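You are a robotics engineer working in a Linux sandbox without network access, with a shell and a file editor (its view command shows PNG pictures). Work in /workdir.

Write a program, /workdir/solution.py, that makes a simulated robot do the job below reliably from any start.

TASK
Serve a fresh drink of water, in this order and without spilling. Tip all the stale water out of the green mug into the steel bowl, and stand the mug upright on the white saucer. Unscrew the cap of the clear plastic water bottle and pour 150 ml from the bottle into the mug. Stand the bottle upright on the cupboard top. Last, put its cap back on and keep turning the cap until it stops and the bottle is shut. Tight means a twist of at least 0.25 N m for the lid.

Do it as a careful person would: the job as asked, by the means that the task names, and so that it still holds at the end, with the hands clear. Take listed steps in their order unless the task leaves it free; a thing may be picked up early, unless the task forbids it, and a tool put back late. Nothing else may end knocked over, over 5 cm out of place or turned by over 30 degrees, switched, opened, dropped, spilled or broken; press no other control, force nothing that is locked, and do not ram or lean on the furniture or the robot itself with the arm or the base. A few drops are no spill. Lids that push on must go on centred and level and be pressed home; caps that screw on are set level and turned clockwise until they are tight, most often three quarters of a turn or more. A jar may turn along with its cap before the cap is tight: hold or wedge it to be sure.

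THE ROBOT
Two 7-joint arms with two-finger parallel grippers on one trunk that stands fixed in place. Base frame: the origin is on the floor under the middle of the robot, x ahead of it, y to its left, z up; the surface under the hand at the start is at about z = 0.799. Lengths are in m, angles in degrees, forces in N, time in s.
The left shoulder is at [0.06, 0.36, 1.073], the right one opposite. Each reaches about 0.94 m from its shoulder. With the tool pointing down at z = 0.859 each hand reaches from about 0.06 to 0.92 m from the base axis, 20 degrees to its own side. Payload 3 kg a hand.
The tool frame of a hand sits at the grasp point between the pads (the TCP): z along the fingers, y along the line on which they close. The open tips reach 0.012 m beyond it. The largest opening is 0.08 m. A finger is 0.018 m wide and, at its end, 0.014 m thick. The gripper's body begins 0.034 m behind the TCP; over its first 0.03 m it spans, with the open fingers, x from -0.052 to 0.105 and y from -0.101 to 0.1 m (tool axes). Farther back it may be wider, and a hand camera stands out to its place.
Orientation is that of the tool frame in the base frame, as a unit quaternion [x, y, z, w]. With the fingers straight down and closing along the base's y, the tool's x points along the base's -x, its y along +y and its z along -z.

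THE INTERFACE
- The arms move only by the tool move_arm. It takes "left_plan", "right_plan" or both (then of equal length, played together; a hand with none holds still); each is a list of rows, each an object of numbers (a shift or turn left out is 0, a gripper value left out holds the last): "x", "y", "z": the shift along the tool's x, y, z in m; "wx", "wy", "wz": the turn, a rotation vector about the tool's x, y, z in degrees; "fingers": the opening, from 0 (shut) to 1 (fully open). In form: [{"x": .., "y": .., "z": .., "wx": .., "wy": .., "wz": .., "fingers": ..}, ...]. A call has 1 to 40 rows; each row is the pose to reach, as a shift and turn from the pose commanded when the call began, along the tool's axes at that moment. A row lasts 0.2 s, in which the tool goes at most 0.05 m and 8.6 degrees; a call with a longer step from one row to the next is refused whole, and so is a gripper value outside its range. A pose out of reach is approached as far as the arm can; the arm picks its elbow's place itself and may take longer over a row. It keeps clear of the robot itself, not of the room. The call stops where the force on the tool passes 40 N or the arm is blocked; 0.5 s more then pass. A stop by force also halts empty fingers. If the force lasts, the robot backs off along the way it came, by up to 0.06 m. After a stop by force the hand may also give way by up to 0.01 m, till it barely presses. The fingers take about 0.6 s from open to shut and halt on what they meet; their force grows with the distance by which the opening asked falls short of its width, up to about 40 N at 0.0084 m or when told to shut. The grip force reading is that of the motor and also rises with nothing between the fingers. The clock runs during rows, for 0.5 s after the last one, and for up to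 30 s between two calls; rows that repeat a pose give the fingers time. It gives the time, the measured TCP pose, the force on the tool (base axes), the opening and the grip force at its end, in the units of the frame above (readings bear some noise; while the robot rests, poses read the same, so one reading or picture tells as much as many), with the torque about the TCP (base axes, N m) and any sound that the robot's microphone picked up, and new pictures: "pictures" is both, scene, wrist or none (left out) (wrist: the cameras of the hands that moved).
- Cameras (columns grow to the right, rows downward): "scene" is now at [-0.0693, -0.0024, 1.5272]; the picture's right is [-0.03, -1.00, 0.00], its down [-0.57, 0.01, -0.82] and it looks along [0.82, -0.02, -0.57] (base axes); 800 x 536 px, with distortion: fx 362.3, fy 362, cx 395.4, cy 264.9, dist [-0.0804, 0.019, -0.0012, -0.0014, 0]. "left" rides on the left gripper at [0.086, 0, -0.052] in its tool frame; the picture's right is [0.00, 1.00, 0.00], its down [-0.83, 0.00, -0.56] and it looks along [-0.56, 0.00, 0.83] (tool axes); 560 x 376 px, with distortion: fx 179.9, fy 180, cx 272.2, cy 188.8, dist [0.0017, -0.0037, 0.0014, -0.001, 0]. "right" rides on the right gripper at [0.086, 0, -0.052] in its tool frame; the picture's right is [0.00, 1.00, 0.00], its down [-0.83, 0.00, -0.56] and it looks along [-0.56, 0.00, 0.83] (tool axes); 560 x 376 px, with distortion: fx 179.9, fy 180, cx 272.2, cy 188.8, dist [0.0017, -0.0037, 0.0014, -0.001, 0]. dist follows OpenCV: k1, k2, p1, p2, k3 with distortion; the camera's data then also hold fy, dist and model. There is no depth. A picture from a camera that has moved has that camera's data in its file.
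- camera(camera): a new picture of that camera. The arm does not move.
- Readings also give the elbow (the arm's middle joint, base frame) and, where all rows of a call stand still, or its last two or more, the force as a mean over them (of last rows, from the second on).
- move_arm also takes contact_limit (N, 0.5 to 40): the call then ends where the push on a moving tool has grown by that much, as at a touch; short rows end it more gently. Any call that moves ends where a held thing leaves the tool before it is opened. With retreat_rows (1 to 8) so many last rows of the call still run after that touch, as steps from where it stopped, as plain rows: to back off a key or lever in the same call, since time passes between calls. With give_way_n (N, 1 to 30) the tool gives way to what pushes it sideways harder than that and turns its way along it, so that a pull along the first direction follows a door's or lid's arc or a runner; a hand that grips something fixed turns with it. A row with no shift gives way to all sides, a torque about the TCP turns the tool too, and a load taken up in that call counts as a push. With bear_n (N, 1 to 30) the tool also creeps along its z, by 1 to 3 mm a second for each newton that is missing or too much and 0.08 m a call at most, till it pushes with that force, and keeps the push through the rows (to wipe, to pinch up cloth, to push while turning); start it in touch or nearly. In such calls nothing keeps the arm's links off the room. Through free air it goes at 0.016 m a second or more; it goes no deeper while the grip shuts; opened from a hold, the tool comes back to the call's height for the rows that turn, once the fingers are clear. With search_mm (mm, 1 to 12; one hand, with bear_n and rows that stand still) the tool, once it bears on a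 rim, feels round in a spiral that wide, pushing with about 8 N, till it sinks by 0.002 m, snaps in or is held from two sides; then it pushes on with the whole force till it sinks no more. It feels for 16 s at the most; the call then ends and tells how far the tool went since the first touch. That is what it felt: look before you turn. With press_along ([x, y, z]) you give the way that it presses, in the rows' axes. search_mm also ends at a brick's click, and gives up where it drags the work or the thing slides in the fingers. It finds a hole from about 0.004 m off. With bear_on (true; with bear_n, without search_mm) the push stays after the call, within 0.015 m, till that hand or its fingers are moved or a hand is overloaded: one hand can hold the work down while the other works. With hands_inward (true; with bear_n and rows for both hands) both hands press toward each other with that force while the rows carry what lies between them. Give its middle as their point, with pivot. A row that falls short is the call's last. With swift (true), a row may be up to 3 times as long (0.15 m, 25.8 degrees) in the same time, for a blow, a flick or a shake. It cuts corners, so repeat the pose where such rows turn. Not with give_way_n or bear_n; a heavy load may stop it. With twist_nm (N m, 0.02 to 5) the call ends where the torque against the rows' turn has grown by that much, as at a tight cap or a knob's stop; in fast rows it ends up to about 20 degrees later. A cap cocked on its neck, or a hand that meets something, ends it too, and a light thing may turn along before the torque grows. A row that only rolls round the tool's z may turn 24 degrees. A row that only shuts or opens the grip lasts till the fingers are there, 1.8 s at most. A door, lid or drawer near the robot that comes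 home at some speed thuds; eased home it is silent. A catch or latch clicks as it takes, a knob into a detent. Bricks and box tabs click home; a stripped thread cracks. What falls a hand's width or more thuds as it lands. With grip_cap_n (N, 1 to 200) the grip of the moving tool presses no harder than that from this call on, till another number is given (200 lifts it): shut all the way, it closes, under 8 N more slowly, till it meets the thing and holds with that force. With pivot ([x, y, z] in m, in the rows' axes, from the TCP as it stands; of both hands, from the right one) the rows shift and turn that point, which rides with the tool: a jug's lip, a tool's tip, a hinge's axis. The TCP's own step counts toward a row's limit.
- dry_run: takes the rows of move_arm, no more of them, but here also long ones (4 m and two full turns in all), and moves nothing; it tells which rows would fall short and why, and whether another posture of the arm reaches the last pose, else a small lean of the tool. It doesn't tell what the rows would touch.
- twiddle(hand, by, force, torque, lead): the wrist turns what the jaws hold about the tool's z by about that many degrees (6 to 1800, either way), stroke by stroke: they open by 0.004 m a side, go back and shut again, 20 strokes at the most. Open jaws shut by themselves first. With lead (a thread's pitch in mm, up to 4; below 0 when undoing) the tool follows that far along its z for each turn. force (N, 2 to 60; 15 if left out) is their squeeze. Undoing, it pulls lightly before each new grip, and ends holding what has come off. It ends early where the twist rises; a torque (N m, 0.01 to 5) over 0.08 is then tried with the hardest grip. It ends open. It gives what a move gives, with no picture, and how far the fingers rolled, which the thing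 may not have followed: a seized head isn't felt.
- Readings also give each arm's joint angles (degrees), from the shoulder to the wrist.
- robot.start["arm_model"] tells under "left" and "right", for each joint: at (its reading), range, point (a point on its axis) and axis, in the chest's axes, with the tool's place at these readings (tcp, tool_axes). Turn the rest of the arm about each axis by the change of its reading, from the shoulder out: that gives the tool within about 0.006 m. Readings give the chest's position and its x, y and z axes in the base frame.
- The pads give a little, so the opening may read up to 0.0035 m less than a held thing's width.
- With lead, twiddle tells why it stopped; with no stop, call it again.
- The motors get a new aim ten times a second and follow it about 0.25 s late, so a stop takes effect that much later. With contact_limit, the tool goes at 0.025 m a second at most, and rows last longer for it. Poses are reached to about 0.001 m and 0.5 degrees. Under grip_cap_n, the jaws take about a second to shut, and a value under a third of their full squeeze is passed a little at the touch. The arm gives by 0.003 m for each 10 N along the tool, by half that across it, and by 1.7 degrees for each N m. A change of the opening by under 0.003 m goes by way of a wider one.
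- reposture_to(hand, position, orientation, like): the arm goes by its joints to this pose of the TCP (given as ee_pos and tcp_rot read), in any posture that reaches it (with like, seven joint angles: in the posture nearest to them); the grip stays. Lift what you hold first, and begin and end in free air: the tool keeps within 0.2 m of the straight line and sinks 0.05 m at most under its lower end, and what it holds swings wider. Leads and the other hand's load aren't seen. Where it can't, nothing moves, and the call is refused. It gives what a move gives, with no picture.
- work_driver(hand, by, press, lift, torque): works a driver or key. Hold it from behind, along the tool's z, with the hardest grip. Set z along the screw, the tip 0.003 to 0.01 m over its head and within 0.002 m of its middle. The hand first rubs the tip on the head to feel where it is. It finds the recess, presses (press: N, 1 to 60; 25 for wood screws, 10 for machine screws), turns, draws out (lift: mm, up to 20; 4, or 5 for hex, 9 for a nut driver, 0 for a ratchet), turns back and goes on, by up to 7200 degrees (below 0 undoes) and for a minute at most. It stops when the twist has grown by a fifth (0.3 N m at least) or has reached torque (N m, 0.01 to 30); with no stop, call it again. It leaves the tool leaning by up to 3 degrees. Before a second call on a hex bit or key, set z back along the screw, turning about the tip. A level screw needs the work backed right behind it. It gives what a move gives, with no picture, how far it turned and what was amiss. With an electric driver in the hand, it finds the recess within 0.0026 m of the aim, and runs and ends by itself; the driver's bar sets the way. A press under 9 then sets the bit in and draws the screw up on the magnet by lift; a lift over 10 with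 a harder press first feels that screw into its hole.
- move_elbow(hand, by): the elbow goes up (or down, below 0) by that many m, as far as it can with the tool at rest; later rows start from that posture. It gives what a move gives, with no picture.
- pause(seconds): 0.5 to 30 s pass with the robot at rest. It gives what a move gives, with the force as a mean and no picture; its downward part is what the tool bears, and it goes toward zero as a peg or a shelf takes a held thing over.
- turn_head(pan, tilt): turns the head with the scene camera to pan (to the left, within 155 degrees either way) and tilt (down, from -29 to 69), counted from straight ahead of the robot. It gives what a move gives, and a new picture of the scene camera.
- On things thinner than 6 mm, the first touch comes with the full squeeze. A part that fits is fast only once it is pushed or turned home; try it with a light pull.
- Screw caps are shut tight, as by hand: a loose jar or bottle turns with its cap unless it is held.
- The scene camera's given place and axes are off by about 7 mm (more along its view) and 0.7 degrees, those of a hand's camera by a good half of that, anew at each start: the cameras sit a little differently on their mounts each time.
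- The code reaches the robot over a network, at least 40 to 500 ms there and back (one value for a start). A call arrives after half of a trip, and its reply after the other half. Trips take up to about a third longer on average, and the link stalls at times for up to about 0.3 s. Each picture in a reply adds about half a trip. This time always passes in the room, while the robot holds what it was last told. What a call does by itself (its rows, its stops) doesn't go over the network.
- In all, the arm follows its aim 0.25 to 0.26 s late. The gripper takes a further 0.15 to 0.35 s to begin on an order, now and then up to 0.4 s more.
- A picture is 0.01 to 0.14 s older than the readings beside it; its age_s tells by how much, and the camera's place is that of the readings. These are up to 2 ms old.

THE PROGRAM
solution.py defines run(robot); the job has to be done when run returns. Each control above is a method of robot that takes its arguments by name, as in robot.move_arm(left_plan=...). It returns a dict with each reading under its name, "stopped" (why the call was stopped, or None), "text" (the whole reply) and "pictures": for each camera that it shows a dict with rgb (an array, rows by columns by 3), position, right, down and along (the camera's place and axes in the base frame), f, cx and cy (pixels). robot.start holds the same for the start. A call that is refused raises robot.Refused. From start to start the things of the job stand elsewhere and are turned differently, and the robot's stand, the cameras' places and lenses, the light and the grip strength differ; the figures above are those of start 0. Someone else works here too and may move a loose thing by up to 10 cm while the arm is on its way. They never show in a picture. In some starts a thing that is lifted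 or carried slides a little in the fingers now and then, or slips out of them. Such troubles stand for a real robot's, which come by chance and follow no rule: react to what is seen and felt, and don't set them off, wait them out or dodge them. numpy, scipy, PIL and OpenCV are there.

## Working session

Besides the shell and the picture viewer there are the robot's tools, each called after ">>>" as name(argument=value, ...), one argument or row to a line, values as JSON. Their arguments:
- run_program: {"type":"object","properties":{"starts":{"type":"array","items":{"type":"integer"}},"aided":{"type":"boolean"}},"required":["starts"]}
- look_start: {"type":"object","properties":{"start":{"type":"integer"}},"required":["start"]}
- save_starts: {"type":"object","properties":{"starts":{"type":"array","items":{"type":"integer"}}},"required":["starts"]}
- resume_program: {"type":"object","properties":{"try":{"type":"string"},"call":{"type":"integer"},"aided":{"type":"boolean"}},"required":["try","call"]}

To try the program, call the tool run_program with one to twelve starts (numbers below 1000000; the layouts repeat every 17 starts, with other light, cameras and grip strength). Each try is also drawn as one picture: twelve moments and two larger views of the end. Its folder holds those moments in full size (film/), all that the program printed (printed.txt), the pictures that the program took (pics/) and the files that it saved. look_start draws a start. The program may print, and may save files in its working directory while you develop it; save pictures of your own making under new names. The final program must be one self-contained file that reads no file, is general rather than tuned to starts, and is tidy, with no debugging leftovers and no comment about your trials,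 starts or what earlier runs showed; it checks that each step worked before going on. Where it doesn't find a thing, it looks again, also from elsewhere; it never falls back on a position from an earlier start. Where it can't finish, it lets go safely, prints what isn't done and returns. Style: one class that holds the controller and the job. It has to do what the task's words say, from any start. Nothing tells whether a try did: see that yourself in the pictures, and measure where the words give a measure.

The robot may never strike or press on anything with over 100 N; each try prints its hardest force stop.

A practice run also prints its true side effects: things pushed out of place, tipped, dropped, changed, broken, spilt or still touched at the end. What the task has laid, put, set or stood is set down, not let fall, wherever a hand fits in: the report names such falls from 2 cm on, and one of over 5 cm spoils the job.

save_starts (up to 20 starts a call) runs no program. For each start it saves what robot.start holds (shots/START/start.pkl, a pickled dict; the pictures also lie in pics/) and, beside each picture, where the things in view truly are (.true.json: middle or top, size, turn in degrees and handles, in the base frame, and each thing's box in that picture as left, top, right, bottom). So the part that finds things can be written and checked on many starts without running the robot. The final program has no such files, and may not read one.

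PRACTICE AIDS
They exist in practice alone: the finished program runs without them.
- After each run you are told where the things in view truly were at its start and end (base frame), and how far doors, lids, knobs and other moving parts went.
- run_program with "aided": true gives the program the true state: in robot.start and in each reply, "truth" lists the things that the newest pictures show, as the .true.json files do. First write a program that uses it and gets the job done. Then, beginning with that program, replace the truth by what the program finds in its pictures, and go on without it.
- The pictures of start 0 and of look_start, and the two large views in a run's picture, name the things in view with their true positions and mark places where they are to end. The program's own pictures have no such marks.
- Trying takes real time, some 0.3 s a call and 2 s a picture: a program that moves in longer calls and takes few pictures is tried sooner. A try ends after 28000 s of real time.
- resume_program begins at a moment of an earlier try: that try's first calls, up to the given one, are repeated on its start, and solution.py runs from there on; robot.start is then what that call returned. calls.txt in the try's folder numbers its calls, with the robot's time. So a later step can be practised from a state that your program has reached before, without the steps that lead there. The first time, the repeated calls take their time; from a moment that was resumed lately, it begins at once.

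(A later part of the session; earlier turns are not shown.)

```bash
cd /workdir/dev; cat sight1.py
```

```text
    # ----------------------------------------------------------------- sight

    def snap(self, camera, loads=True):
        """A new view: the camera's true place, and maps of what each pixel looks like."""
        picture = self.call('camera', camera=camera)['pictures'][camera]
        rgb = picture['rgb'].astype(np.float32) + 2
        view = SimpleNamespace(camera=camera, lens=picture, position=np.array(picture['position']),
                               axes=np.array([picture['right'], picture['down'], picture['along']]),
                               clear=np.full(rgb.shape[:2], np.inf, np.float32))
        if camera not in self.mounts:
            self.mounts[camera] = self.mount_error(view) if camera in OTHER else np.zeros(3)
        view.position += self.mounts[camera] @ view.axes
        view.clear = self.free_sight(view, loads)
        if camera not in self.woods:
            top = (0.8, 0.03, TABLE) + lattice((0.15, 0.28, 0), 0.01)[:, :, 0]
            self.woods[camera] = np.nanmedian(self.sample(view, rgb, top), (0, 1))
        red, light, blue = np.moveaxis(rgb / self.woods[camera] * np.float32([1.17, 1, 0.8]), -1, 0)
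        red, blue = np.log(red / light), np.log(blue / light)
        tint = (-red - 0.6 * blue) * ramp(red, 0.15, 0.03)
        green = ramp(tint, 0.1, 0.45)
        plain = ramp(red - blue, 0.3, 0.1) * (1 - green)
        view.maps = dict(green=green, plain=plain, mug=green - plain, ink=ramp(tint, 0.05, 0.25),
                         red=ramp(red + blue, 0.5, 0.8),
                         dark=ramp(light, 0.65, 0.35) * plain, wood=ramp(np.hypot(red - 0.16, blue + 0.24), 0.2, 0.1),
                         yellow=ramp(np.minimum(red, 0) - blue, 0.15, 0.7))
        return view

    def free_sight(self, view, loads):
        """How far the camera sees at every fourth pixel before the robot, or a load, is in the way."""
        centres, radii = (np.concatenate(parts) for parts in zip(*(self.body(hand, loads) for hand in OTHER)))
        centres = (centres - view.position) @ view.axes.T
        lens = view.lens
        rows, columns = np.mgrid[:lens['rgb'].shape[0]:4, :lens['rgb'].shape[1]:4]
        rays = np.dstack([(columns - lens['cx']) / lens['f'], (rows - lens['cy']) / lens['fy'], np.ones(rows.shape)])
        rays /= np.linalg.norm(rays, axis=-1, keepdims=True)
        along, tangents = rays @ centres.T, (centres ** 2).sum(1) - radii ** 2
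        hit = (along > 0) & (along ** 2 > tangents) & (tangents > 0)
        return (np.where(hit, along, np.inf).min(-1) * rays[..., 2]).astype(np.float32)

    @staticmethod
    def sample(view, image, points):
        """The image's values at a table of points in the room; NaN where they are out of sight."""
        x, y, z = np.moveaxis(((points - view.position) @ view.axes.T).astype(np.float32), -1, 0)
        z = np.maximum(z, 0.001)
        x, y, lens = x / z, y / z, view.lens
        k1, k2, p1, p2 = map(float, lens['dist'][:4])
        square = np.minimum(x * x + y * y, 4)
        radial = 1 + square * (k1 + square * k2)
        columns = float(lens['cx']) + float(lens['f']) * (x * radial + 2 * p1 * x * y + p2 * (square + 2 * x * x))
        rows = float(lens['cy']) + float(lens['fy']) * (y * radial + 2 * p2 * x * y + p1 * (square + 2 * y * y))
        values = cv2.remap(image, columns, rows, cv2.INTER_LINEAR)
        values[cv2.remap(view.clear, columns / 4, rows / 4, cv2.INTER_NEAREST) < z] = np.nan
        return values

    def mount_error(self, view):
        """How far a hand's camera sits from its given place, by where it sees the open pads."""
        def rate(offsets, step):
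            shades = []
            for way in (max(step, 0.0007), -max(step, 0.0007)):
                across = points + way * inward
                seen = np.c_[np.vstack([across, across * (-1, 1)]), np.full(2 * len(across), PAD_DEPTH)]
                shades.append(self.sample(view, shade, view.position + (seen - offsets[:, None]) @ view.axes))
            return np.sqrt(np.maximum(shades[0] - shades[1], 0)).mean(1)

        edges = np.roll(PAD, -1, 0) - PAD
        points = np.vstack([PAD + share * edges for share in np.linspace(0.15, 0.85, 6)])
        inward = np.tile(edges[:, ::-1] * (-1, 1) / np.linalg.norm(edges, axis=1)[:, None], (6, 1))
        shade = -np.log(view.lens['rgb'].mean(2, dtype=np.float32) + 10)
        return climb(rate, np.zeros(3), (0.015,) * 3, 0.0015)

    @staticmethod
    def outline(mark, gap):
        """A material, and pairs of points round an upright axis: one on that material, one just off it.

        A row holds the pair's angle from the side that faces the camera (degrees, plus a
        share of the angle to the silhouette), then the radius and height of either point.
        """
        ring = range(0, 360, 10)
        if mark in RIMS:
            material, radius, height = RIMS[mark]
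            return material, [(angle, 0, radius - gap, height, radius + gap, height) for angle in ring]
        if mark == 'mug':
            rim = [(angle, 0, 0.0383 + gap, 0.0955, 0.0383 - gap, 0.0955) for angle in ring]
            sides = [(0, side, 0.039 - gap, height, 0.039 + gap, height)
                     for side in (-1, 1) for height in np.linspace(0.015, 0.085, 9)]
            foot = [(0, share, 0.038 - gap, 0.002 + gap, 0.038 + gap, 0.002 - gap)
                    for share in np.linspace(-0.7, 0.7, 10)]
            return 'mug', rim + sides + foot
        if mark in ('label', 'label top'):
            edges = [(0.111, 1), (0.111, -1)] + [(0.063, -1)] * (mark == 'label')
            return 'ink', [(0, share, 0.0315, height, 0.0315, height + way * (gap + 0.002))
                           for share in np.linspace(-0.8, 0.8, 13) for height, way in edges]
        if mark == 'neck':
            return 'yellow', [(angle, 0, 0.0145, 0.197, 0.0145 + way * (gap + 0.002), 0.197)
                              for angle in ring for way in (-1, 1)]
        inner, outer = 0.0155 - gap, 0.0155 + gap
        top = [(180, share, inner, 0.2155 - gap / 2, outer, 0.2155 + gap / 2) for share in np.linspace(-0.9, 0.9, 9)]
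        sides = [(0, side, inner, height, outer, height) for side in (-1, 1) for height in (0.204, 0.208, 0.212)]
        skirt = [(0, share, inner, 0.205, outer, 0.194 - gap) for share in np.linspace(-0.6, 0.6, 5)]
        return 'yellow', top + sides + skirt

    def mark(self, view, name):
        """The part of a thing by which this view finds it."""
        if name != 'bottle':
            return name
        return 'label' if view.position[2] < TABLE + 0.22 else 'neck' if self.cap == 'off' else 'cap'

    def contrasts(self, view, mark, feet, step):
        """For each foot point, the contrast along the outline of a thing that stands there."""
        rays = view.position - feet
        pixel = np.linalg.norm(rays.mean(0) - (0, 0, 0.1)) / view.lens['f']
        material, rows = self.outline(mark, max(step, 1.5 * pixel))
        rows, image = np.array(rows), view.maps[material]
        if mark in THIN:
            image = maximum_filter(image, 1 + 2 * min(int(0.5 * step / pixel + 0.3), 5))
        distances = np.maximum(np.hypot(rays[:, :1], rays[:, 1:2]), 0.001)
        silhouettes = np.degrees(np.arccos(np.minimum(rows[:, 2::2].mean(1) / distances, 1)))
        ways = toward(bearing(rays)[:, None] + rows[:, 0] + rows[:, 1] * silhouettes)
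        on, off = (self.sample(view, image, feet[:, None] + np.dstack([ways * radius[:, None], height + 0 * distances]))
                   for radius, height in (rows[:, 2:4].T, rows[:, 4:].T))
        return on - off

    def fits(self, view, mark, feet, step):
        contrasts = self.contrasts(view, mark, feet, step)
        return np.nansum(contrasts, 1) / np.maximum(np.isfinite(contrasts).sum(1), contrasts.shape[1] / 2)

    def in_sight(self, view, name):
        """Whether the view, from above, shows the place where the thing was last."""
        shown = np.isfinite(self.contrasts(view, self.mark(view, name), self.foot(name)[None], 0))
        return shown.mean() > 0.6 and view.position[2] > TABLE + 0.22

    def foot(self, name):
        return self.places[name][:3] + (0, 0, TABLE)

    def refine(self, view, mark, foot, reach, margin=0.0):
        """The foot point within reach at which the mark fits best; None if it fits nowhere by that margin."""
        first_step = 0.001 if mark in THIN else 0.002
        foot = climb(lambda feet, step: self.fits(view, mark, feet, step), foot, reach, first_step)
        return foot if self.fits(view, mark, foot[None], 0.001)[0] > LEAST_FIT[mark] + margin else None

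    @staticmethod
    def blur(view, point):
        """By how much this view may misplace what it sees at a point."""
        return 0.012 if view.camera == 'scene' else 0.007 * np.linalg.norm(point - view.position)

    def sightings(self, name, views, centre, reach):
        """Where the views together put the thing: each view that sees it there, with its own foot point.

        The best place of a coarse search has to fit better than the centre, once both are refined.
        """
        def near(point):
            seen = [(view, self.refine(view, self.mark(view, name), point,
                                       (0.006 + 2 * self.blur(view, point)) * np.array([1, 1, 0]))) for view in views]
            return [(view, foot) for view, foot in seen if foot is not None]

        def support(seen):
            return sum(self.fits(view, self.mark(view, name), foot[None], 0.001)[0] for view, foot in seen)

        feet = centre + lattice((*reach, 0), 0.005)[:, :, 0]
        votes = 0.15 * np.exp(-np.linalg.norm(feet - centre, axis=-1) / 0.03)
        for view in views:
            fits = self.fits(view, self.mark(view, name), feet.reshape(-1, 3), 0.005).reshape(votes.shape)
            cells = 1 + 2 * round(self.blur(view, centre) / 0.005)
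            votes += 0.1 * fits + maximum_filter(np.maximum(fits, 0), cells)
        return max(near(feet.reshape(-1, 3)[votes.argmax()]), near(centre), key=support)

    def fuse(self, name, seen):
        """The x and y that suit all sightings, and their covariance."""
        sureness, total = np.zeros((2, 2)), np.zeros(2)
        for view, foot in seen:
            point = foot + (0, 0, np.mean(self.outline(self.mark(view, name), 0)[1], 0)[3])
            ray = (point - view.position) / np.linalg.norm(point - view.position)
            weight = (np.eye(2) - 0.95 * np.outer(ray[:2], ray[:2])) / self.blur(view, point) ** 2
            sureness, total = sureness + weight, total + weight @ foot[:2]
        return np.linalg.solve(sureness, total), np.linalg.inv(sureness)

    @staticmethod
    def pierces(lines, name, foot):
        """Which lines of sight pass through the body of a thing that stands there."""
        _, radius, height = max(SHAPES[name], key=lambda part: part[1] * part[2])
        inside = np.linalg.norm(lines[..., :2] - foot[:2], axis=-1) < radius + 0.005
        return (inside & (np.abs(lines[..., 2] - foot[2] - height / 2) < height / 2 + 0.006)).any(0)

    def heading(self, name, seen):
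        """Where the thing's handle points; the way it last did if that cannot be seen.

        Its own body and the bottle's green print look like a handle, so they do not count.
        """
        material, radii, heights = HANDLES[name]
        headings = np.arange(-180, 180, 3.0)
        handles = np.dstack([toward(headings)[:, None] * np.array(radii)[:, None], np.tile(heights, (120, 1))])
        votes = np.cos(np.radians(headings - self.places[name][3])) * (name in self.doubts)
        for view, foot in seen:
            rays = foot + handles - view.position
            rays /= np.linalg.norm(rays, axis=-1, keepdims=True)
            lines = foot + handles + np.arange(-0.24, 0.24, 0.008)[:, None, None, None] * rays
            covered = self.pierces(lines, name, foot)
            if 'bottle' in self.doubts:
                covered |= self.pierces(lines, 'bottle', self.foot('bottle'))
            shown = self.sample(view, view.maps[material], foot + handles) - 0.1
            votes = votes + np.nansum(shown * ~covered, 1)
        return headings[gaussian_filter1d(votes, 1.5, mode='wrap').argmax()]

    def look(self, cameras, wanted=None):
        """Bring the places of the loose things up to date; whether the wanted one was seen.

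        What is missing or seems moved is looked for with all cameras, and counts as moved if two agree.
        """
        def in_place():
            return seen and np.linalg.norm(self.fuse(name, seen)[0] - self.places[name][:2]) < 0.02

        views, found = [self.snap(camera) for camera in cameras], False
        for name in LOOSE:
            if self.carried(name) or not (name == wanted or any(self.in_sight(view, name) for view in views)):
                continue
            seen = self.sightings(name, views, self.foot(name), (0.12, 0.12))
            if not in_place():
                views += [self.snap(camera) for camera in CAMERAS if all(view.camera != camera for view in views)]
                seen = self.sightings(name, views, self.foot(name), (0.12, 0.12))
            if in_place() or len(seen) > 1:
                self.update(name, seen)
                found |= name == wanted
        return found

    def update(self, name, seen):
        """Take over a sighting if it is as good as the last, or shows that the thing has moved."""
        spot, doubt = self.fuse(name, seen)
        place, before = self.places[name], self.doubts.get(name, np.eye(2))
        change = spot - place[:2]
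        if np.trace(doubt) < 1.3 * np.trace(before) or change @ np.linalg.solve(doubt + before, change) > 12:
            heading = self.heading(name, seen) if name in HANDLES else place[3]
            self.places[name], self.doubts[name] = np.r_[spot, place[2], heading], doubt

    def seat(self, hand, guess, reach, margin=0.0):
        """Where that hand's camera sees its load, counted from where the hold has it; or None."""
        hold, view = self.holds[hand], self.snap(hand, loads=False)
        inward = hold.grip @ np.linalg.inv(self.pose(hand))
        view.position, view.axes = inward[:3, :3] @ view.position + inward[:3, 3], view.axes @ inward[:3, :3].T
        return self.refine(view, 'mug' if hold.name == 'mug' else 'label top', guess, reach, margin)

    def bottle_top(self):
        """The held bottle's x and y by the right hand's view of its cap or neck; or None."""
        view = self.snap('right', loads=False)
        foot = self.refine(view, self.mark(view, 'bottle'), self.foot('bottle'), (0.008, 0.008, 0))
        return None if foot is None else foot[:2]

    def find_fixtures(self, views):
        """Find the cupboard top's edges, with the wall behind it, and the box that stands there."""
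        points = (0.8, -0.1, TABLE) + lattice((0.36, 0.5, 0), 0.004)[:, :, 0]
        wood = np.hstack([self.sample(view, view.maps['wood'], points) for view in views if view.camera in OTHER])
        slope = gaussian_filter1d(np.nansum(wood, 1) / np.maximum(np.isfinite(wood).sum(1), 1), 1.5, order=1)
        near, far = points[slope.argmax(), 0, 0], points[slope.argmin(), 0, 0]
        if far - near < 0.3:
            raise RuntimeError('the cupboard top is not to be seen')
        self.front = near + 0.026
        self.fixtures = [((near + far) / 2, 0, (far - near) / 2 - 0.008, 0.8, 0, TABLE),
                         (far + 0.51, 0, 0.5, 2, 0, 3), (0, 0, 0, 0, 0.15, 1.6)]
        wrapped = np.array([self.sample(view, view.maps['red'] + view.maps['yellow'], points + (0, 0, 0.09))
                            for view in views])
        box = (wrapped > 0.4).any(0) & ~(wrapped < 0.4).any(0)
        for rows, columns in find_objects(label(binary_opening(binary_closing(box, iterations=3), iterations=6))[0]):
            corners = points[rows, columns, :2].reshape(-1, 2)[[0, -1]]
            self.fixtures += [(*corners.mean(0), *(corners[1] - corners[0]) / 2, 0, TABLE + 0.1),
                              (*corners.mean(0), 0, 0, 0.045, TABLE + 0.125)]

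    def is_bare(self, spots, name):
        """Which spots have nothing unknown lying where that thing would stand."""
        disc = SHAPES[name][0][1] * np.c_[RING, np.zeros(10)]
        points = np.c_[spots, np.full(len(spots), TABLE)][:, None] + np.vstack([disc, disc / 2])
        wood = [self.sample(view, view.maps['wood'], points) for view in self.overview.views]
        known = self.gap(points[:, :, None], 0.03, self.overview.blocks[1:]) < 0
        return ((np.array(wood) > 0.3).any(0) | known).mean(1) > 0.75

    def survey(self):
        """Find everything on the cupboard top."""
        views, self.doubts = [self.snap(camera) for camera in CAMERAS], {}
        for name in SHAPES:
            if name == 'bottle' and self.cap == 'off':
                continue
            seen = self.sightings(name, views, np.array([0.8, 0.08, TABLE]), (0.28, 0.45))
            if len(seen) < 2:
                raise RuntimeError(f'the {name} is not to be seen')
            self.places[name] = np.zeros(4)
            self.update(name, seen)
        self.places['mug'][2] = WELL * self.mug_is_on_saucer()
        self.find_fixtures(views)
        self.overview = SimpleNamespace(views=views, blocks=self.blocks())
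```

```bash
cd /workdir/dev; sed -n 305,590p job.py
```

```text
            awkward = 3 * np.maximum(0.2 - elbow[:, 2], 0) + 3 * np.maximum(-OUTWARD[hand] * elbow[:, 1] - 0.1, 0)
            worst = np.maximum(worst, np.maximum(1 - margin / 15, 0) ** 2 + 2 * self.crowding(gap) + awkward)
            keep = reached & (gap > 0)
            joints, alive, worst = joints[keep], alive[keep], worst[keep]
            if not len(alive):
                break
        costs[alive] = worst
        return costs

    def best_posture(self, hand, poses, ignore=()):
        """The posture at the first pose from which the whole path is easiest, and its strain."""
        arm, now = self.arms[hand], self.joints(hand)
        seeds = self.random.uniform(arm.low, arm.high, (90, 7))
        seeds[:, :3] = np.radians(self.random.uniform((-60, 0, -80), (60, 70, 80), (90, 3)))
        joints, reached = self.solve(hand, poses[0], np.vstack([now, seeds]), 40)
        joints = joints[reached]
        if not len(joints):
            return None, np.inf
        costs = self.strain(hand, poses, joints, ignore) + 0.03 * np.abs(joints - now).sum(1)
        return joints[costs.argmin()], costs.min()

    # ----------------------------------------------------------------- paths

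    @staticmethod
    def spread(poses, step, degrees):
        """The poses with enough others between them."""
        path = [poses[0]]
        for first, second in zip(poses[:-1], poses[1:]):
            change = np.linalg.inv(first) @ second
            spin = Rotation.from_matrix(change[:3, :3]).as_rotvec()
            count = math.ceil(max(np.linalg.norm(change[:3, 3]) / step,
                                  np.degrees(np.linalg.norm(spin)) / degrees) - 1e-3)
            for share in np.arange(1, count + 1) / max(count, 1):
                part = shift(*(share * change[:3, 3]))
                part[:3, :3] = Rotation.from_rotvec(share * spin).as_matrix()
                path.append(first @ part)

    def route(self, hand, hold, start, goal):
        """Tool poses of a low, short and free way between two places, or None."""
        start, goal = np.asarray(start, float), np.asarray(goal, float)
        lowest = min(start[2], goal[2])
        heights = sorted({max(h, lowest) for h in (0, 0.045, 0.1, 0.15, 0.25, start[2], goal[2])})
        detours = [(0, 0)] + [d * toward(a) for d in (0.06, 0.13, 0.2) for a in range(0, 360, 45)]
        ways = []
        for height, detour, share in itertools.product(heights, detours, (0.5, 0, 1)):
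            up, over = start.copy(), goal.copy()
            up[2], over[2] = max(start[2], height), max(goal[2], height)
            via = (up + over) / 2 + (*detour, 0, (share - 0.5) * (goal[3] - start[3]))
            ways.append((start, up, via, over, goal))
        ways = np.array(ways)
        efforts = np.linalg.norm(np.diff(ways, axis=1) * (1, 1, 1, 0.001), axis=-1).sum(1)
        if hold.name:
            efforts += 3 * ways[:, 2, 2] + 3 * np.maximum(self.front + 0.02 - ways[:, 2, 0], 0)
        least = min(0.005, self.clearance(frame([start, goal]) @ hold.grip, hold).min() - 0.002)
        best, best_cost = None, np.inf
        for k in np.argsort(efforts, kind='stable'):
            if efforts[k] >= best_cost:
                break
            along = np.r_[0, np.cumsum(np.linalg.norm(np.diff(ways[k], axis=0) * (1, 1, 1, 0.002), axis=1))]
            marks = np.unique(np.r_[along, np.arange(0, along[-1], 0.02)].round(4))
            poses = frame(np.stack([np.interp(marks, along, column) for column in ways[k].T], 1)) @ hold.grip
            gaps = self.clearance(poses, hold)
            stretch = np.maximum(np.linalg.norm(self.wrist(hand, poses), axis=1) - 0.74, 0)
            cost = efforts[k] + (0.1 * self.crowding(gaps) + 3 * stretch).sum()
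            if gaps.min() >= least and cost < best_cost:
                best, best_cost = poses, cost
        return best

    def overhead(self, hand, hold, place):
        """The place from which the hand comes down to this one: high, and at an easy reach."""
        tool = (frame(place) @ hold.grip)[:3, 3]
        ray = tool[:2] - self.shoulder(hand)
        reach = np.linalg.norm(ray)
        return place + np.r_[ray * (np.clip(reach, 0.55, 0.68) / reach - 1), HIGH - tool[2], 0]

    def tilted(self, hold, lip, heading, way, tilt):
        """Tool poses that tip the load about its lip, at x, y and heights; way 1 is to the left."""
        radius, height = LIPS[hold.name]
        places = np.stack(np.broadcast_arrays(*lip, heading), -1)
        return frame(places) @ turn('x', -way * tilt) @ shift(0, -way * radius, -height) @ hold.grip

    def tipping(self, hold, target, heading, way, tilts, sweep=0.0):
        """A pouring path with the lip as low as there is room; it comes in from sweep away."""
        heights = np.arange(0.36, 0.12, -0.005)
        spots, lows = [], []
        for tilt in tilts:
            back = sweep * (1 - math.sin(math.radians(min(tilt * 1.4, 90))))
            spots.append(target - back * toward(heading + 90 * way))
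            poses = self.tilted(hold, (*spots[-1], heights), heading, way, tilt)
            free = (self.clearance(poses, hold) > 0.02) & (poses[:, 2, 3] > TABLE + 0.115)
            lows.append(heights[max(np.cumprod(free).sum() - 1, 0)])
        lows = np.maximum.accumulate(lows[::-1])[::-1]
        return np.array([self.tilted(hold, (*spot, low), heading, way, tilt)
                         for spot, low, tilt in zip(spots, lows, tilts)])

    # ---------------------------------------------------------------- motion

    def call(self, control, **arguments):
        try:
            reply = getattr(self.robot, control)(**arguments)
        except self.robot.Refused as refusal:
            raise RuntimeError(f'{control} was refused: {refusal}') from refusal
        self.readings.update(reply)
        return reply

    def pose(self, hand):
        pose = shift(*self.readings[hand + '_ee_pos'])
        pose[:3, :3] = Rotation.from_quat(self.readings[hand + '_tcp_rot']).as_matrix()
        return pose

    def joints(self, hand):
        return np.radians([self.readings[hand + '_joint angles']])

    def width(self, hand):
        return self.readings[hand + '_gripper_width']

    @staticmethod
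    def place_of(pose, hold):
        pose = pose @ np.linalg.inv(hold.grip)
        return np.r_[pose[:3, 3] - (0, 0, TABLE), bearing(pose[:3, 0])]

    def place(self, hand):
        return self.place_of(self.pose(hand), self.holds[hand])

    def lean(self, hand):
        """By how many degrees the load is tilted."""
        return math.degrees(math.acos(min((self.pose(hand) @ np.linalg.inv(self.holds[hand].grip))[2, 2], 1)))

    def move(self, hand, poses, speed=0.12, rate=35, fingers=None, batch=40, **options):
        """Follow the poses, with at most batch rows a call; False if the arm was stopped on the way."""
        path = self.spread([self.pose(hand), *poses], speed * ROW_TIME, rate * ROW_TIME)
        path = path[1:] if len(path) > 1 else path
        for part in np.array_split(path, math.ceil(len(path) / batch)):
            changes = np.linalg.inv(self.pose(hand)) @ part
            spins = Rotation.from_matrix(changes[:, :3, :3]).as_rotvec(degrees=True)
            rows = [dict(zip(('x', 'y', 'z', 'wx', 'wy', 'wz'), row))
                    for row in np.hstack([changes[:, :3, 3], spins]).tolist()]
            if fingers is not None:
                rows = [dict(row, fingers=fingers / 0.08) for row in rows]
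            if self.call('move_arm', **{hand + '_plan': rows}, **options)['stopped']:
                return False
        return True

    def follow(self, hand, poses, **options):
        """Follow a path through free air to its end, and check that the load is still there."""
        arrived = self.move(hand, poses, **options)
        self.check_load(hand)
        if not arrived:
            raise RuntimeError(f'the {hand} arm was stopped: {self.readings["stopped"]}')
        if np.linalg.norm(self.pose(hand)[:3, 3] - poses[-1][:3, 3]) > 0.015:
            raise RuntimeError(f'the {hand} arm fell short')

    def can_follow(self, hand, poses):
        return self.strain(hand, [self.pose(hand), *poses], self.joints(hand), [self.holds[hand].name])[0] < np.inf

    def way_to(self, hand, goal):
        start = self.place(hand)
        return self.route(hand, self.holds[hand], start, np.r_[goal[:3], start[3] + wrap(goal[3] - start[3])])

    def travel(self, hand, goal, above=0.0, **options):
        """Go to a place by a free way, or only as far as that way stays above a height."""
        hold, path = self.holds[hand], self.way_to(hand, goal)
        if path is None:
            raise RuntimeError(f'there is no free way for the {hand} hand')
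        path = path[:max(np.sum(path[:, 2, 3] > above), 1)]
        self.follow(hand, path, fingers=None if hold.name else hold.opening, **options)

    def is_low(self, hand):
        return self.pose(hand)[2, 3] < HIGH - 0.02

    def rise(self, hand):
        if self.is_low(hand):
            self.travel(hand, self.overhead(hand, self.holds[hand], self.place(hand)))

    def reposture(self, hand, pose, joints):
        self.call('reposture_to', hand=hand, position=pose[:3, 3].tolist(), like=np.degrees(joints).tolist(),
                  orientation=Rotation.from_matrix(pose[:3, :3]).as_quat().tolist())

    def grip(self, hand, opening, **options):
        self.call('move_arm', **{hand + '_plan': [{'fingers': opening / 0.08}]}, **options)
        return self.width(hand)

    def weigh(self, hand, seconds):
        """The mean weight on the hand over that time, taken in short spells."""
        count = math.ceil(seconds / 2.5)
        return -np.mean([self.call('pause', seconds=seconds / count)[hand + '_mean force'][2] for _ in range(count)])

    def carried(self, name):
        return any(hold.name == name for hold in self.holds.values())

    def check_load(self, hand):
        hold = self.holds[hand]
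        if hold.name and self.width(hand) < 0.6 * hold.opening:
            self.places[hold.name] = self.place(hand) * (1, 1, 0, 1)
            self.holds[hand] = self.hold(hold.grip, min(hold.opening + 0.03, 0.08))
            raise RuntimeError(f'the {hold.name} slipped out of the fingers')

    def watch(self, hand, spot):
        """Bring a hand to where its camera sees the spot from that hand's side."""
        self.rise(hand)
        if not self.holds[hand].name:
            self.holds[hand] = self.hold(DOWNWARD)
        aside = min(self.aside, PAST_CAP) if self.holds[hand].name else self.aside
        ray = np.array([spot[0], spot[1] + aside * OUTWARD[hand]]) - self.shoulder(hand)
        tool = self.shoulder(hand) + ray * min(1, 0.68 / np.linalg.norm(ray))
        pose = frame((*tool, HIGH - TABLE, -80 * OUTWARD[hand])) @ DOWNWARD
        joints, strain = self.best_posture(hand, [pose])
        if strain == np.inf:
            raise RuntimeError(f'the {hand} hand finds no place to look from')
        self.reposture(hand, pose, joints)

#SIGHT

    # ------------------------------------------------------ taking and putting

    def plan_take(self, hand, name, grip, opening, heading, onward):
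        """The way in to a grip, in a posture that also suits the onward path; or None."""
        place = np.r_[self.places[name][:3], heading]
        waiting = self.hold(grip @ shift(z=-0.06), opening)
        way_in = self.route(hand, waiting, self.overhead(hand, waiting, place), place)
        if way_in is None:
            return None
        joints, strain = self.best_posture(hand, [*way_in, frame(place) @ grip, *onward], [name])
        if strain == np.inf:
            return None
        return SimpleNamespace(hand=hand, name=name, grip=grip, waiting=waiting, place=place,
                               entry=way_in[0], joints=joints, onward=onward, cost=strain)

    @staticmethod
    def cheapest(planner, options, tries):
        """The best plan that the planner makes of a few options: each a cost and its arguments."""
        best = None
        for cost, *arguments in sorted(options, key=lambda option: option[0])[:tries]:
            if cost == np.inf or (best and best.cost < cost + 0.5):
                break
            plan = planner(*arguments)
            if plan:
                plan.cost += cost
                best = plan if best is None or plan.cost < best.cost else best
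        return best

    def approach_gap(self, places, grip, opening, name):
        """Free space round a hand that closes in on the thing at each of the places."""
        poses = frame(places)[:, None] @ grip @ np.array([shift(z=-back) for back in (0, 0.03, 0.06)])
        return self.clearance(poses, self.hold(grip, opening), [name]).min(1)

    def aim(self, plan, exact):
        """Look again and give the place to grip the thing at, unless it was moved."""
        before = self.places[plan.name]
        if not self.look([plan.hand], plan.name) and exact:
            raise RuntimeError(f'the {plan.name} is not to be seen before the fingers')
        now = self.places[plan.name]
        if np.linalg.norm(now[:2] - plan.place[:2]) > 0.02 or abs(wrap(now[3] - before[3])) > 25:
            raise RuntimeError(f'the {plan.name} is no longer where it was')
        return np.r_[now[:3], plan.place[3]]

    def take(self, plan, width):
        """Close in on a thing, looking on the way, and grip it where it is that wide."""
        hand, name = plan.hand, plan.name
        self.rise(hand)
        self.reposture(hand, plan.entry, plan.joints)
        self.holds[hand] = plan.waiting
        self.travel(hand, self.aim(plan, False), above=TABLE + LIPS[name][1] + 0.08)
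        self.travel(hand, self.aim(plan, False), contact_limit=5)
        place = self.aim(plan, True)
        self.holds[hand] = self.hold(plan.grip, plan.waiting.opening)
        self.follow(hand, [frame(place) @ plan.grip @ shift(z=-0.045)])
        for _ in range(3):
            self.move(hand, [frame(place) @ plan.grip], speed=0.025, contact_limit=5)
            if plan.waiting.opening < width + 0.01:
                place = self.aim(plan, True)
            if np.linalg.norm(self.place(hand)[:3] - place[:3]) < 0.004:
                break
        else:
            raise RuntimeError(f'the fingers do not get round the {name}')
        self.close(hand, name, width)

    def close(self, hand, name, width):
        """Shut the fingers on the standing thing between them."""
        force, leeway = SQUEEZES[name]
        if abs(self.grip(hand, 0, grip_cap_n=force) - width) > leeway:
            raise RuntimeError(f'the fingers did not close on the {name}')
        place = self.place(hand)
        heading = self.places[name][3] if name in HANDLES else place[3]
        self.holds[hand] = self.hold(self.holds[hand].grip, width, name, heading - place[3])
```

```bash
cd /workdir/dev; sed -n 590,850p job.py
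```

```text
        self.holds[hand] = self.hold(self.holds[hand].grip, width, name, heading - place[3])
        self.places[name] = np.r_[place[:2], self.places[name][2], heading]

    def reseat(self, hand):
        """Measure how the load has slid since it was lifted, allow for that, and give the new part of it."""
        old = self.holds[hand]
        if old.seat is None:
            return 0.0
        seat = self.seat(hand, old.seat - (0, 0, 0.014), (0, 0.002, 0.02))
        slide = UNSEEN_SLIDE[old.name] if seat is None else -seat[2]
        if slide < 0.004:
            return 0.0
        new = self.holds[hand] = self.hold(shift(z=slide) @ old.grip, old.opening, old.name, old.heading)
        new.lifted, new.seat, new.slide = True, old.seat, old.slide + slide
        if new.slide > MOST_SLIDE[new.name]:
            raise RuntimeError(f'the {new.name} has slid too far in the fingers')
        return slide

    def lift(self, hand):
        """Raise the load to carrying height, and check that it hangs there."""
        self.holds[hand].seat = self.seat(hand, np.zeros(3), (0.007, 0.004, 0), margin=0.07)
        self.holds[hand].lifted = True
        for _ in range(3):
            self.follow(hand, [frame(self.place(hand) * (1, 1, 0, 1) + LIFT) @ self.holds[hand].grip], speed=0.04)
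            if not self.reseat(hand):
                break
        if self.weigh(hand, 1) < 1.5:
            raise RuntimeError(f'the {self.holds[hand].name} did not come up with the hand')

    def carry(self, hand, goals):
        """Take the load to the first of the goals, each a path, that the arm can follow to its end."""
        for path in goals:
            way = self.way_to(hand, self.place_of(path[0], self.holds[hand]))
            if way is not None and self.can_follow(hand, [*way, *path]):
                self.follow(hand, way)
                return path
        raise RuntimeError(f'the {self.holds[hand].name} cannot be brought where it is needed')

    def undisturbed(self, hand, name):
        """Whether the load still sits as it did, and the thing that it is taken to stands where it stood."""
        before = self.places[name]
        if not self.look([OTHER[hand]], name):
            raise RuntimeError(f'the {name} is not to be seen')
        return not self.reseat(hand) and np.linalg.norm(self.places[name][:2] - before[:2]) < 0.006

    def carry_to(self, hand, name, goals):
        """Carry the load to a thing, and after it if it has been moved meanwhile."""
        for _ in range(4):
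            path = self.carry(hand, goals(hand, self.holds[hand]))
            if self.undisturbed(hand, name):
                return path
        raise RuntimeError(f'the {name} does not stay in one place')

    def set_down(self, hand, level=0.0):
        """Lower the load straight down until it stands, and its weight is off the hand."""
        hold, place = self.holds[hand], self.place(hand)
        place[2] = level - hold.slide - 0.008
        reached = self.move(hand, [frame(place) @ hold.grip], speed=0.015, contact_limit=3)
        self.check_load(hand)
        if reached:
            raise RuntimeError(f'the {hold.name} did not come to stand')
        self.move(hand, [shift(z=-0.001) @ self.pose(hand)])
        self.places[hold.name] = self.place(hand) * (1, 1, 0, 1) + (0, 0, level, hold.heading)
        self.doubts[hold.name], hold.lifted = 0.003 ** 2 * np.eye(2), False

    def put_down(self, hand, place):
        """Stand the load on the cupboard top at that place, or else at the nearest with room."""
        hold, (spots, _) = self.holds[hand], self.spots('bottle' if self.holds[hand].name == 'bottle' else 'mug')
        spots = np.vstack([place[:2], spots[np.argsort(np.linalg.norm(spots - place[:2], axis=1))]])
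        places = np.c_[spots, np.zeros(len(spots)), np.full(len(spots), place[3])]
        places = places[self.clearance(frame(places) @ hold.grip, hold) > 0.002]
        self.carry(hand, ([frame(each + LIFT) @ hold.grip] for each in places[:30]))
        self.set_down(hand)

    def release(self, hand):
        hold = self.holds[hand]
        opening = min(hold.opening + 0.03 * bool(hold.name), 0.08)
        self.grip(hand, opening)
        if hold.name == 'bottle':
            self.shed_bottle(hand)
        self.holds[hand] = self.hold(hold.grip, opening)

    def shed_bottle(self, hand):
        """Wipe the open fingers down the bottle, whose thin wall can cling to a pad, till they bear no weight."""
        pose = self.pose(hand)
        for depth in (0.008, 0.011, 0.014):
            self.move(hand, [shift(z=-depth) @ pose], speed=0.025, contact_limit=12)
            self.move(hand, [shift(z=0.006) @ pose], speed=0.025)
            clings = self.weigh(hand, 2) > 0.7
            self.move(hand, [pose], speed=0.025)
            if not clings:
                return
        raise RuntimeError('the bottle clings to a finger')

    def let_go(self, hand):
        """Open the fingers and draw the hand back from what was between them, as far as there is room."""
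        self.release(hand)
        hold = self.holds[hand]
        poses = np.array([self.pose(hand) @ shift(z=-back) for back in (0.06, 0.04, 0.02, 0)])
        self.move(hand, [poses[np.minimum(self.clearance(poses, hold), 0.003).argmax()]], speed=0.06)

    def spots(self, name):
        """Places near the front edge with room for the thing, and how much room each has."""
        spots = np.array(list(itertools.product(self.front + np.arange(0.04, 0.2, 0.012),
                                                np.arange(-0.2, 0.4, 0.012))))
        centres = np.c_[spots, np.full(len(spots), TABLE)][:, None]
        room = self.gap(centres, SHAPES[name][0][1], self.blocks([name])[1:])
        keep = (room > 0.008) & self.is_bare(spots, name)
        room = np.minimum(room, spots[:, 0] - self.front - SHAPES[name][0][1] + 0.015)
        return spots[keep], room[keep]

    # --------------------------------------------------------------- the mug

    def mug_pours(self, hand, hold):
        """Ways to tip the mug over the bowl, the nearest to its middle first."""
        ray = self.places['bowl'][:2] - self.shoulder(hand)
        way = -OUTWARD[hand]
        for short, swing in itertools.product((0.01, 0.025, 0.04), (25, 45, 0)):
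            if np.linalg.norm(ray) - short < 0.935:
                heading = bearing(ray) - way * swing
                lip = self.places['bowl'][:2] - short * toward(bearing(ray)) - 0.012 * toward(heading + 90 * way)
                path = self.tipping(hold, lip, heading, way, np.arange(0, 121, 10))
                if path[-1, 2, 3] < TABLE + 0.25:
                    yield path

    def saucer_paths(self, hand, hold):
        """Ways down on to the saucer, the roomiest first."""
        saucer = self.places['saucer']
        swings = np.arange(-15, 76, 5)
        headings = bearing(saucer[:2] - self.shoulder(hand)) + OUTWARD[hand] * swings
        places = np.stack(np.broadcast_arrays(*saucer[:2], WELL, headings), 1)
        gaps = np.minimum(self.approach_gap(places + (0, 0, 0.02, 0), hold.grip, 0.08, 'mug'),
                          self.clearance(frame(places) @ hold.grip, hold, ['saucer']))
        costs = self.crowding(gaps) + 0.002 * np.abs(swings - 30)
        return [frame([places[k] + (0, 0, 0.035, 0), places[k]]) @ hold.grip
                for k in np.argsort(costs) if gaps[k] > 0.004]

    def mug_onward(self, hand, hold, place):
        """The whole path of the gripped mug, by way of the bowl to the saucer; or None."""
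        path, place = [], place + LIFT
        if not self.mug_emptied:
            pour = next(self.mug_pours(hand, hold), None)
            if pour is None:
                return None
            over_bowl = self.place_of(pour[0], hold)
            way = self.route(hand, hold, place, over_bowl)
            if way is None:
                return None
            path, place = [*way, *pour, *pour[::-1]], over_bowl
        for descent in self.saucer_paths(hand, hold)[:3]:
            way = self.route(hand, hold, place, self.place_of(descent[0], hold))
            if way is not None:
                return [*path, *way, *descent]
        return None

    def side_costs(self, hand, places):
        """How well the mug can be gripped from the side at these places and headings."""
        gaps = self.approach_gap(places, MUG_GRIP, 0.08, 'mug')
        rays = places[:, :2] - self.shoulder(hand)
        swings = OUTWARD[hand] * wrap(places[:, 3] - bearing(rays))
        return np.where(gaps > 0.008, self.crowding(gaps) + ((swings - 25) / 70) ** 2, np.inf)

    def plan_mug_grip(self, hand, most_cost):
        """A grip round the mug's body with the handle on the far side, or None."""
        def planner(place):
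            onward = self.mug_onward(hand, self.hold(MUG_GRIP, 0.078, 'mug', mug[3] - place[3]), place)
            return onward and self.plan_take(hand, 'mug', MUG_GRIP, 0.08, place[3], onward)

        mug = self.places['mug']
        turns = np.arange(-56, 57, 7.0)
        places = np.stack(np.broadcast_arrays(*mug[:3], wrap(mug[3] + turns)), 1)
        costs = self.side_costs(hand, places) + (turns / 100) ** 2
        return self.cheapest(planner, [option for option in zip(costs, places) if option[0] < most_cost], 4)

    def plan_pinch(self, goal):
        """A pinch on the rim from above that takes the mug to the goal, or None."""
        def planner(hand, grip, place):
            hold = self.hold(grip, 0.006, 'mug', mug[3] - place[3])
            way = self.route(hand, hold, place + LIFT, place + change + LIFT)
            plan = way is not None and self.plan_take(hand, 'mug', grip, 0.036, place[3], way)
            if plan:
                plan.cost += 5 * np.ptp(way[:, 2, 3])
            return plan

        mug = self.places['mug']
        change = np.r_[goal[:2] - mug[:2], -mug[2], wrap(goal[3] - mug[3])]
        options = []
        for hand, lean, side in itertools.product(OTHER, (0, 20), (-1, 1)):
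            grip = shift(0, side * 0.0365, 0.071) @ turn('y', -lean) @ DOWNWARD
            headings = np.arange(-240, 240, 15.0)
            headings = headings[np.abs(wrap(headings + side * 90 - mug[3])) > 45]
            places = np.stack(np.broadcast_arrays(*mug[:3], headings), 1)
            both = np.stack([places, places + change])
            gaps = np.minimum(*(self.approach_gap(each, grip, 0.036, 'mug') for each in both))
            wrists = self.wrist(hand, frame(both) @ grip)
            reach = np.linalg.norm(wrists, axis=-1).max(0)
            wound = np.abs(OUTWARD[hand] * (both[..., 3] - bearing(wrists)) + 45).max(0)
            costs = self.crowding(gaps) + 0.02 * lean + 8 * np.maximum(reach - 0.7, 0) + (wound / 200) ** 4
            costs[(gaps < 0.01) | (reach > 0.785) | (wound > 160)] = np.inf
            options += [(cost, hand, grip, place) for cost, place in zip(costs, places)]
        return self.cheapest(planner, options, 6)

    def plan_restaging(self, hand):
        """Where and how to move the mug so that this hand can grip its body, or None."""
        mug = self.places['mug']
        spots, room = self.spots('mug')
        headings = np.arange(-40, 61, 10.0) * -OUTWARD[hand]
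        places = np.array([(*spot, 0, heading) for spot in spots for heading in headings]).reshape(-1, 4)
        handles = places[:, 3] + np.clip(wrap(mug[3] - places[:, 3]), -30, 30)
        goals = np.c_[places[:, :3], handles]
        standing = self.hold(np.eye(4), name='mug')
        gaps = self.gap(self.centres(frame(goals), standing.load), standing.load[:, 3], self.blocks(['mug'])[1:])
        costs = self.side_costs(hand, places) + 2 * self.crowding(gaps) + np.abs(wrap(handles - mug[3])) / 400 \
            + 2 * np.linalg.norm(places[:, :2] - mug[:2], axis=1) + 2 * (places[:, 1] > self.places['bottle'][1])
        for _ in range(8):
            if not np.any(costs < np.inf):
                break
            k = costs.argmin()
            pinch = self.plan_pinch(goals[k])
            if pinch:
                self.places['mug'] = goals[k]
                grippable = self.plan_mug_grip(hand, 1.2)
                self.places['mug'] = mug
                if grippable:
                    return pinch
            costs[np.linalg.norm((places - places[k]) * (1, 1, 1, 0.001), axis=1) < 0.035] = np.inf
        return None

    def restage_mug(self, pinch):
        self.take(pinch, 0.006)
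        self.lift(pinch.hand)
        self.carry(pinch.hand, [[frame(self.place_of(pinch.onward[-1], pinch)) @ self.holds[pinch.hand].grip]])
        self.set_down(pinch.hand)
        self.let_go(pinch.hand)
        self.look([pinch.hand], 'mug')

    def take_mug(self):
        """Get the mug's body into a hand, turning the mug first if need be; gives that hand."""
        for hand in ('right', 'left'):
            plan = self.plan_mug_grip(hand, 1.2)
            pinch = None if plan else self.plan_restaging(hand)
            if pinch:
                self.restage_mug(pinch)
                if pinch.hand != hand:
                    self.watch(pinch.hand, self.places['mug'])
                plan = self.plan_mug_grip(hand, 3)
                if not plan:
                    raise RuntimeError('the mug still cannot be gripped from the side')
            if plan:
                self.take(plan, 0.078)
                self.lift(hand)
                return hand
        raise RuntimeError('there is no room to grip the mug')

    def empty_mug(self, hand):
        """Tip the mug far over above the bowl, and check by its weight that nothing is left."""
        self.look([OTHER[hand]])
        pour = self.carry_to(hand, 'bowl', self.mug_pours)
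        self.follow(hand, pour[1:7])
        self.follow(hand, pour[7:], rate=12, batch=10)
        weights = [self.weigh(hand, 3)]
```

```bash
cd /workdir/dev; cat rp.py data.py t1.py t15.py aid.py build.py; ls ../runs | tail -30; ls ../runs/024_start115 | head -80; nproc
```

```text
# replay of logged pictures through the real perception
from data import *
from build import build
from types import SimpleNamespace
import sys,time
G={}; exec(compile(build('sight1.py'),'job','exec'),G); globals().update({k:v for k,v in G.items() if not k.startswith('__')})
NAMES={'mug':'mug','saucer':'saucer','bowl':'steel bowl','bottle':'water bottle','kettle':'kettle base'}
def true(T,n):
    if NAMES[n] not in T: return None
    t=T[NAMES[n]]
    if n=='mug': return np.r_[mugxy(T),t['centre'][2]-0.847,t['yaw']]
    if n=='bottle': return np.r_[t['centre'][:2],t['centre'][2]-0.906,0]
    return np.r_[t['centre'][:2],0,-90 if n=='kettle' else 0]
class R(Waiter):
    def __init__(s,run):
        super().__init__(SimpleNamespace(start=pickle.load(open(run+'/start.pkl','rb')))); s.D=[load(f) for f in pics(run)]; s.cur={}
    def watch(s,*a): pass
    def call(s,c,camera): 
        d=s.cur[camera]; s.readings.update(d['read']); return dict(pictures={camera:d})
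    def view(s,d): s.cur[d['cam']]=d; return s.snap(d['cam'])
    def begin(s):
        s.cur={d['cam']:d for d in s.D[:3]}; s.T={}
        for d in s.D[:3]: s.T.update(d['T'])
        s.survey()
import pickle,glob,cv2,numpy as np,os
np.set_printoptions(precision=3,suppress=True,linewidth=200)
def load(f):
    d=pickle.load(open(f,'rb'))
    if 'rgb' not in d: d['rgb']=cv2.imdecode(d['png'],1)
    d['file']=f; d['T']={t['name']:t for t in d['truth']}
    return d
def runs(pat='00[678]'): return sorted(glob.glob('/workdir/runs/%s_*'%pat))
def pics(run): return sorted(glob.glob(run+'/p[0-9]*.pkl'))
def project(c, P):
    P = np.asarray(P, float) - c['position']
    x, y, z = P @ c['right'], P @ c['down'], P @ c['along']
    x = x / z; y = y / z; r2 = x * x + y * y; k1, k2, p1, p2, k3 = c['dist']
    g = 1 + r2 * (k1 + r2 * (k2 + r2 * k3))
    return np.stack([c['f'] * (x * g + 2 * p1 * x * y + p2 * (r2 + 2 * x * x)) + c['cx'], c['fy'] * (y * g + p1 * (r2 + 2 * y * y) + 2 * p2 * x * y) + c['cy']], -1)
def mugxy(T):
    m=T['mug']; a=np.radians(m['yaw']); return np.array(m['centre'][:2])-0.019*np.array([np.cos(a),np.sin(a)])
from rp import *
for run in runs(sys.argv[1]):
    W=R(run); t=time.time()
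    try: W.begin()
    except RuntimeError as e: print(run,e); continue
    o=run[-7:]+' %.1fs'%(time.time()-t)
    for n in SHAPES:
        e=W.places[n]-true(W.T,n); o+=' %s %3.0f %3.0f'%(n[:3],*e[:2]*1000)+(' a%3.0f'%wrap(e[3]) if n in HANDLES else '')
    x,y=W.T['cupboard top']['top'][:2]
    o+=' front %.0f wall %.0f'%((W.front-x+.21)*1000,(W.fixtures[1][0]-0.5-x-.21)*1000)
    for f in W.fixtures[3::2]: o+=' box %.0f %.0f %.0f %.0f'%tuple(1000*(np.array(f[:4])-(x-.08,y-.17,0,0)))
    sp=np.array(list(itertools.product(W.front + np.arange(0.04, 0.2, 0.012),np.arange(-0.2, 0.4, 0.012))))
    print(o,'bare %.2f'%W.is_bare(sp,'mug').mean())
from rp import *
import glob,collections
G2={}; exec(compile(open('good_v3.py').read(),'old','exec'),G2)
C=collections.Counter()
for run in sorted(glob.glob('/workdir/runs/%s'%sys.argv[1])):
    W=R(run)
    try: W.begin()
    except Exception as e: print(run,e); continue
    for d in W.D[3:]:
        if d['cam']=='scene' or not any(w in('look','aim') for w in d['where']) or 'places' not in d: continue
        W.holds={k:SimpleNamespace(**v) for k,v in d['holds'].items()}; W.cur[d['cam']]=d; W.readings.update(d['read']); W.places={k:v.copy() for k,v in d['places'].items()}
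        t=true(d['T'],'mug')
        if t is None or W.carried('mug'): continue
        W.cap='off' if W.carried('cap') else 'tight'; v=W.snap(d['cam'])
        s=W.sightings('mug',[v],W.foot('mug'),(.02,.02))
        if not s: continue
        a,b=wrap(G2['Waiter'].heading(W,'mug',s)-t[3]),wrap(W.heading('mug',s)-t[3])
        C['old',abs(a)>15]+=1; C['new',abs(b)>15]+=1
        if abs(a-b)>5 or abs(b)>15: print(run[-7:],d['file'][-14:],d['where'],'prior %.0f old %.0f new %.0f'%(wrap(W.places['mug'][3]-t[3]),a,b),flush=True)
print(sorted(C.items()))
import pickle, time, sys, traceback
np.set_printoptions(precision=4, suppress=True, linewidth=200)


class Logged:
    def __init__(s, robot):
        s._r = robot; s._log = open('log.txt', 'w'); s._n = 0; s._t0 = time.time(); s.W = None; s._last = {}; s._tr = {}
    def __getattr__(s, n):
        f = getattr(s._r, n)
        if not callable(f) or n == 'Refused': return f
        def g(**kw):
            names = [fr.name for fr in traceback.extract_stack()[:-1] if fr.name not in ('call', 'move', 'run', 'do_job', 'snap', 'picture', 'follow')][-3:]
            r = f(**kw); s._n += 1; s._last.update(r); L = s._last
            h = kw.get('hand') or ('left' if 'left_plan' in kw else 'right' if 'right_plan' in kw else None)
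            line = '%3d w%4.0f t%6.1f %-9s %-45s' % (s._n, time.time() - s._t0, L.get('t', 0), n[:9], '/'.join(names))
            if h: line += ' %s p%s q%s F%s w%.4f' % (h[0], L[h + '_ee_pos'], [round(v) for v in L[h + '_joint angles']], L[h + '_contact_force'], L[h + '_gripper_width'])
            if n == 'pause': line += ' %s L%s R%s' % (kw['seconds'], L.get('left_mean force'), L.get('right_mean force')) + ' lean %.2f est %.1f' % (s.W.lean('left'), s.W.poured)
            if r.get('stopped'): line += ' STOP ' + r['stopped'][:110]
            for t in r['text'].split('\n'):
                if t.startswith(('heard', 'fingers rolled', 'strokes')) or 'went since' in t or 'short' in t or 'fell' in t: line += ' | ' + t[:130]
            T = r.get('truth') or []
            if isinstance(T, dict): T = T['things']
            for t in T:
                if t['name'] in ('mug', 'water bottle', 'lid', 'saucer', 'steel bowl'):
                    v = (t['centre'], t['yaw'], t['tilt'], {k: x for k, x in t.items() if k not in ('name', 'centre', 'yaw', 'tilt', 'size', 'box', 'handles', 'foot_top_z')})
                    if s._tr.get(t['name']) != v: line += '\n            %s %s' % (t['name'], v); s._tr[t['name']] = v
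            s._log.write(line + '\n'); s._log.flush()
            for cam, p in r.get('pictures', {}).items():
                d = dict(p); d['png'] = cv2.imencode('.png', d.pop('rgb'))[1]; d['truth'] = T; d['cam'] = cam; d['where'] = names
                d['read'] = {k: v for k, v in L.items() if k not in ('pictures', 'text', 'truth')}
                d['places'] = {k: v.copy() for k, v in s.W.places.items()}; d['holds'] = {k: dict(vars(v)) for k, v in s.W.holds.items()}
                pickle.dump(d, open('p%03d_%s.pkl' % (s._n, cam), 'wb'))
            return r
        return g


def run(robot):
    robot = Logged(robot)
    robot._last.update(robot.start)
    pickle.dump(robot.start, open('start.pkl', 'wb'))
    robot.W = Waiter(robot)
    robot.W.do_job()
import sys
def build(sight='sight0.py', aid=None):
    s=open('/workdir/dev/job.py').read().replace('#SIGHT\n',open('/workdir/dev/'+sight).read())
    if aid: s+='\n\n'+open('/workdir/dev/'+aid).read()
    return s
if __name__=='__main__':
    open('/workdir/solution.py','w').write(build(*sys.argv[1:]))
020_start91
020_start92
020_start93
020_start94
021_start100
021_start101
021_start102
021_start103
021_start104
021_start105
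021_start109
021_start95
021_start96
021_start97
021_start98
021_start99
022_start95
023_start106
023_start107
023_start108
023_start110
023_start111
023_start112
023_start113
023_start114
023_start115
023_start116
023_start117
023_start118
024_start115
calls.txt
film
film.png
log.txt
p004_left.pkl
p005_right.pkl
p006_scene.pkl
p010_left.pkl
p011_right.pkl
p012_scene.pkl
p016_left.pkl
p017_right.pkl
p018_scene.pkl
p022_left.pkl
p023_right.pkl
p024_scene.pkl
pics
printed.txt
solution.py
start.pkl
2
```

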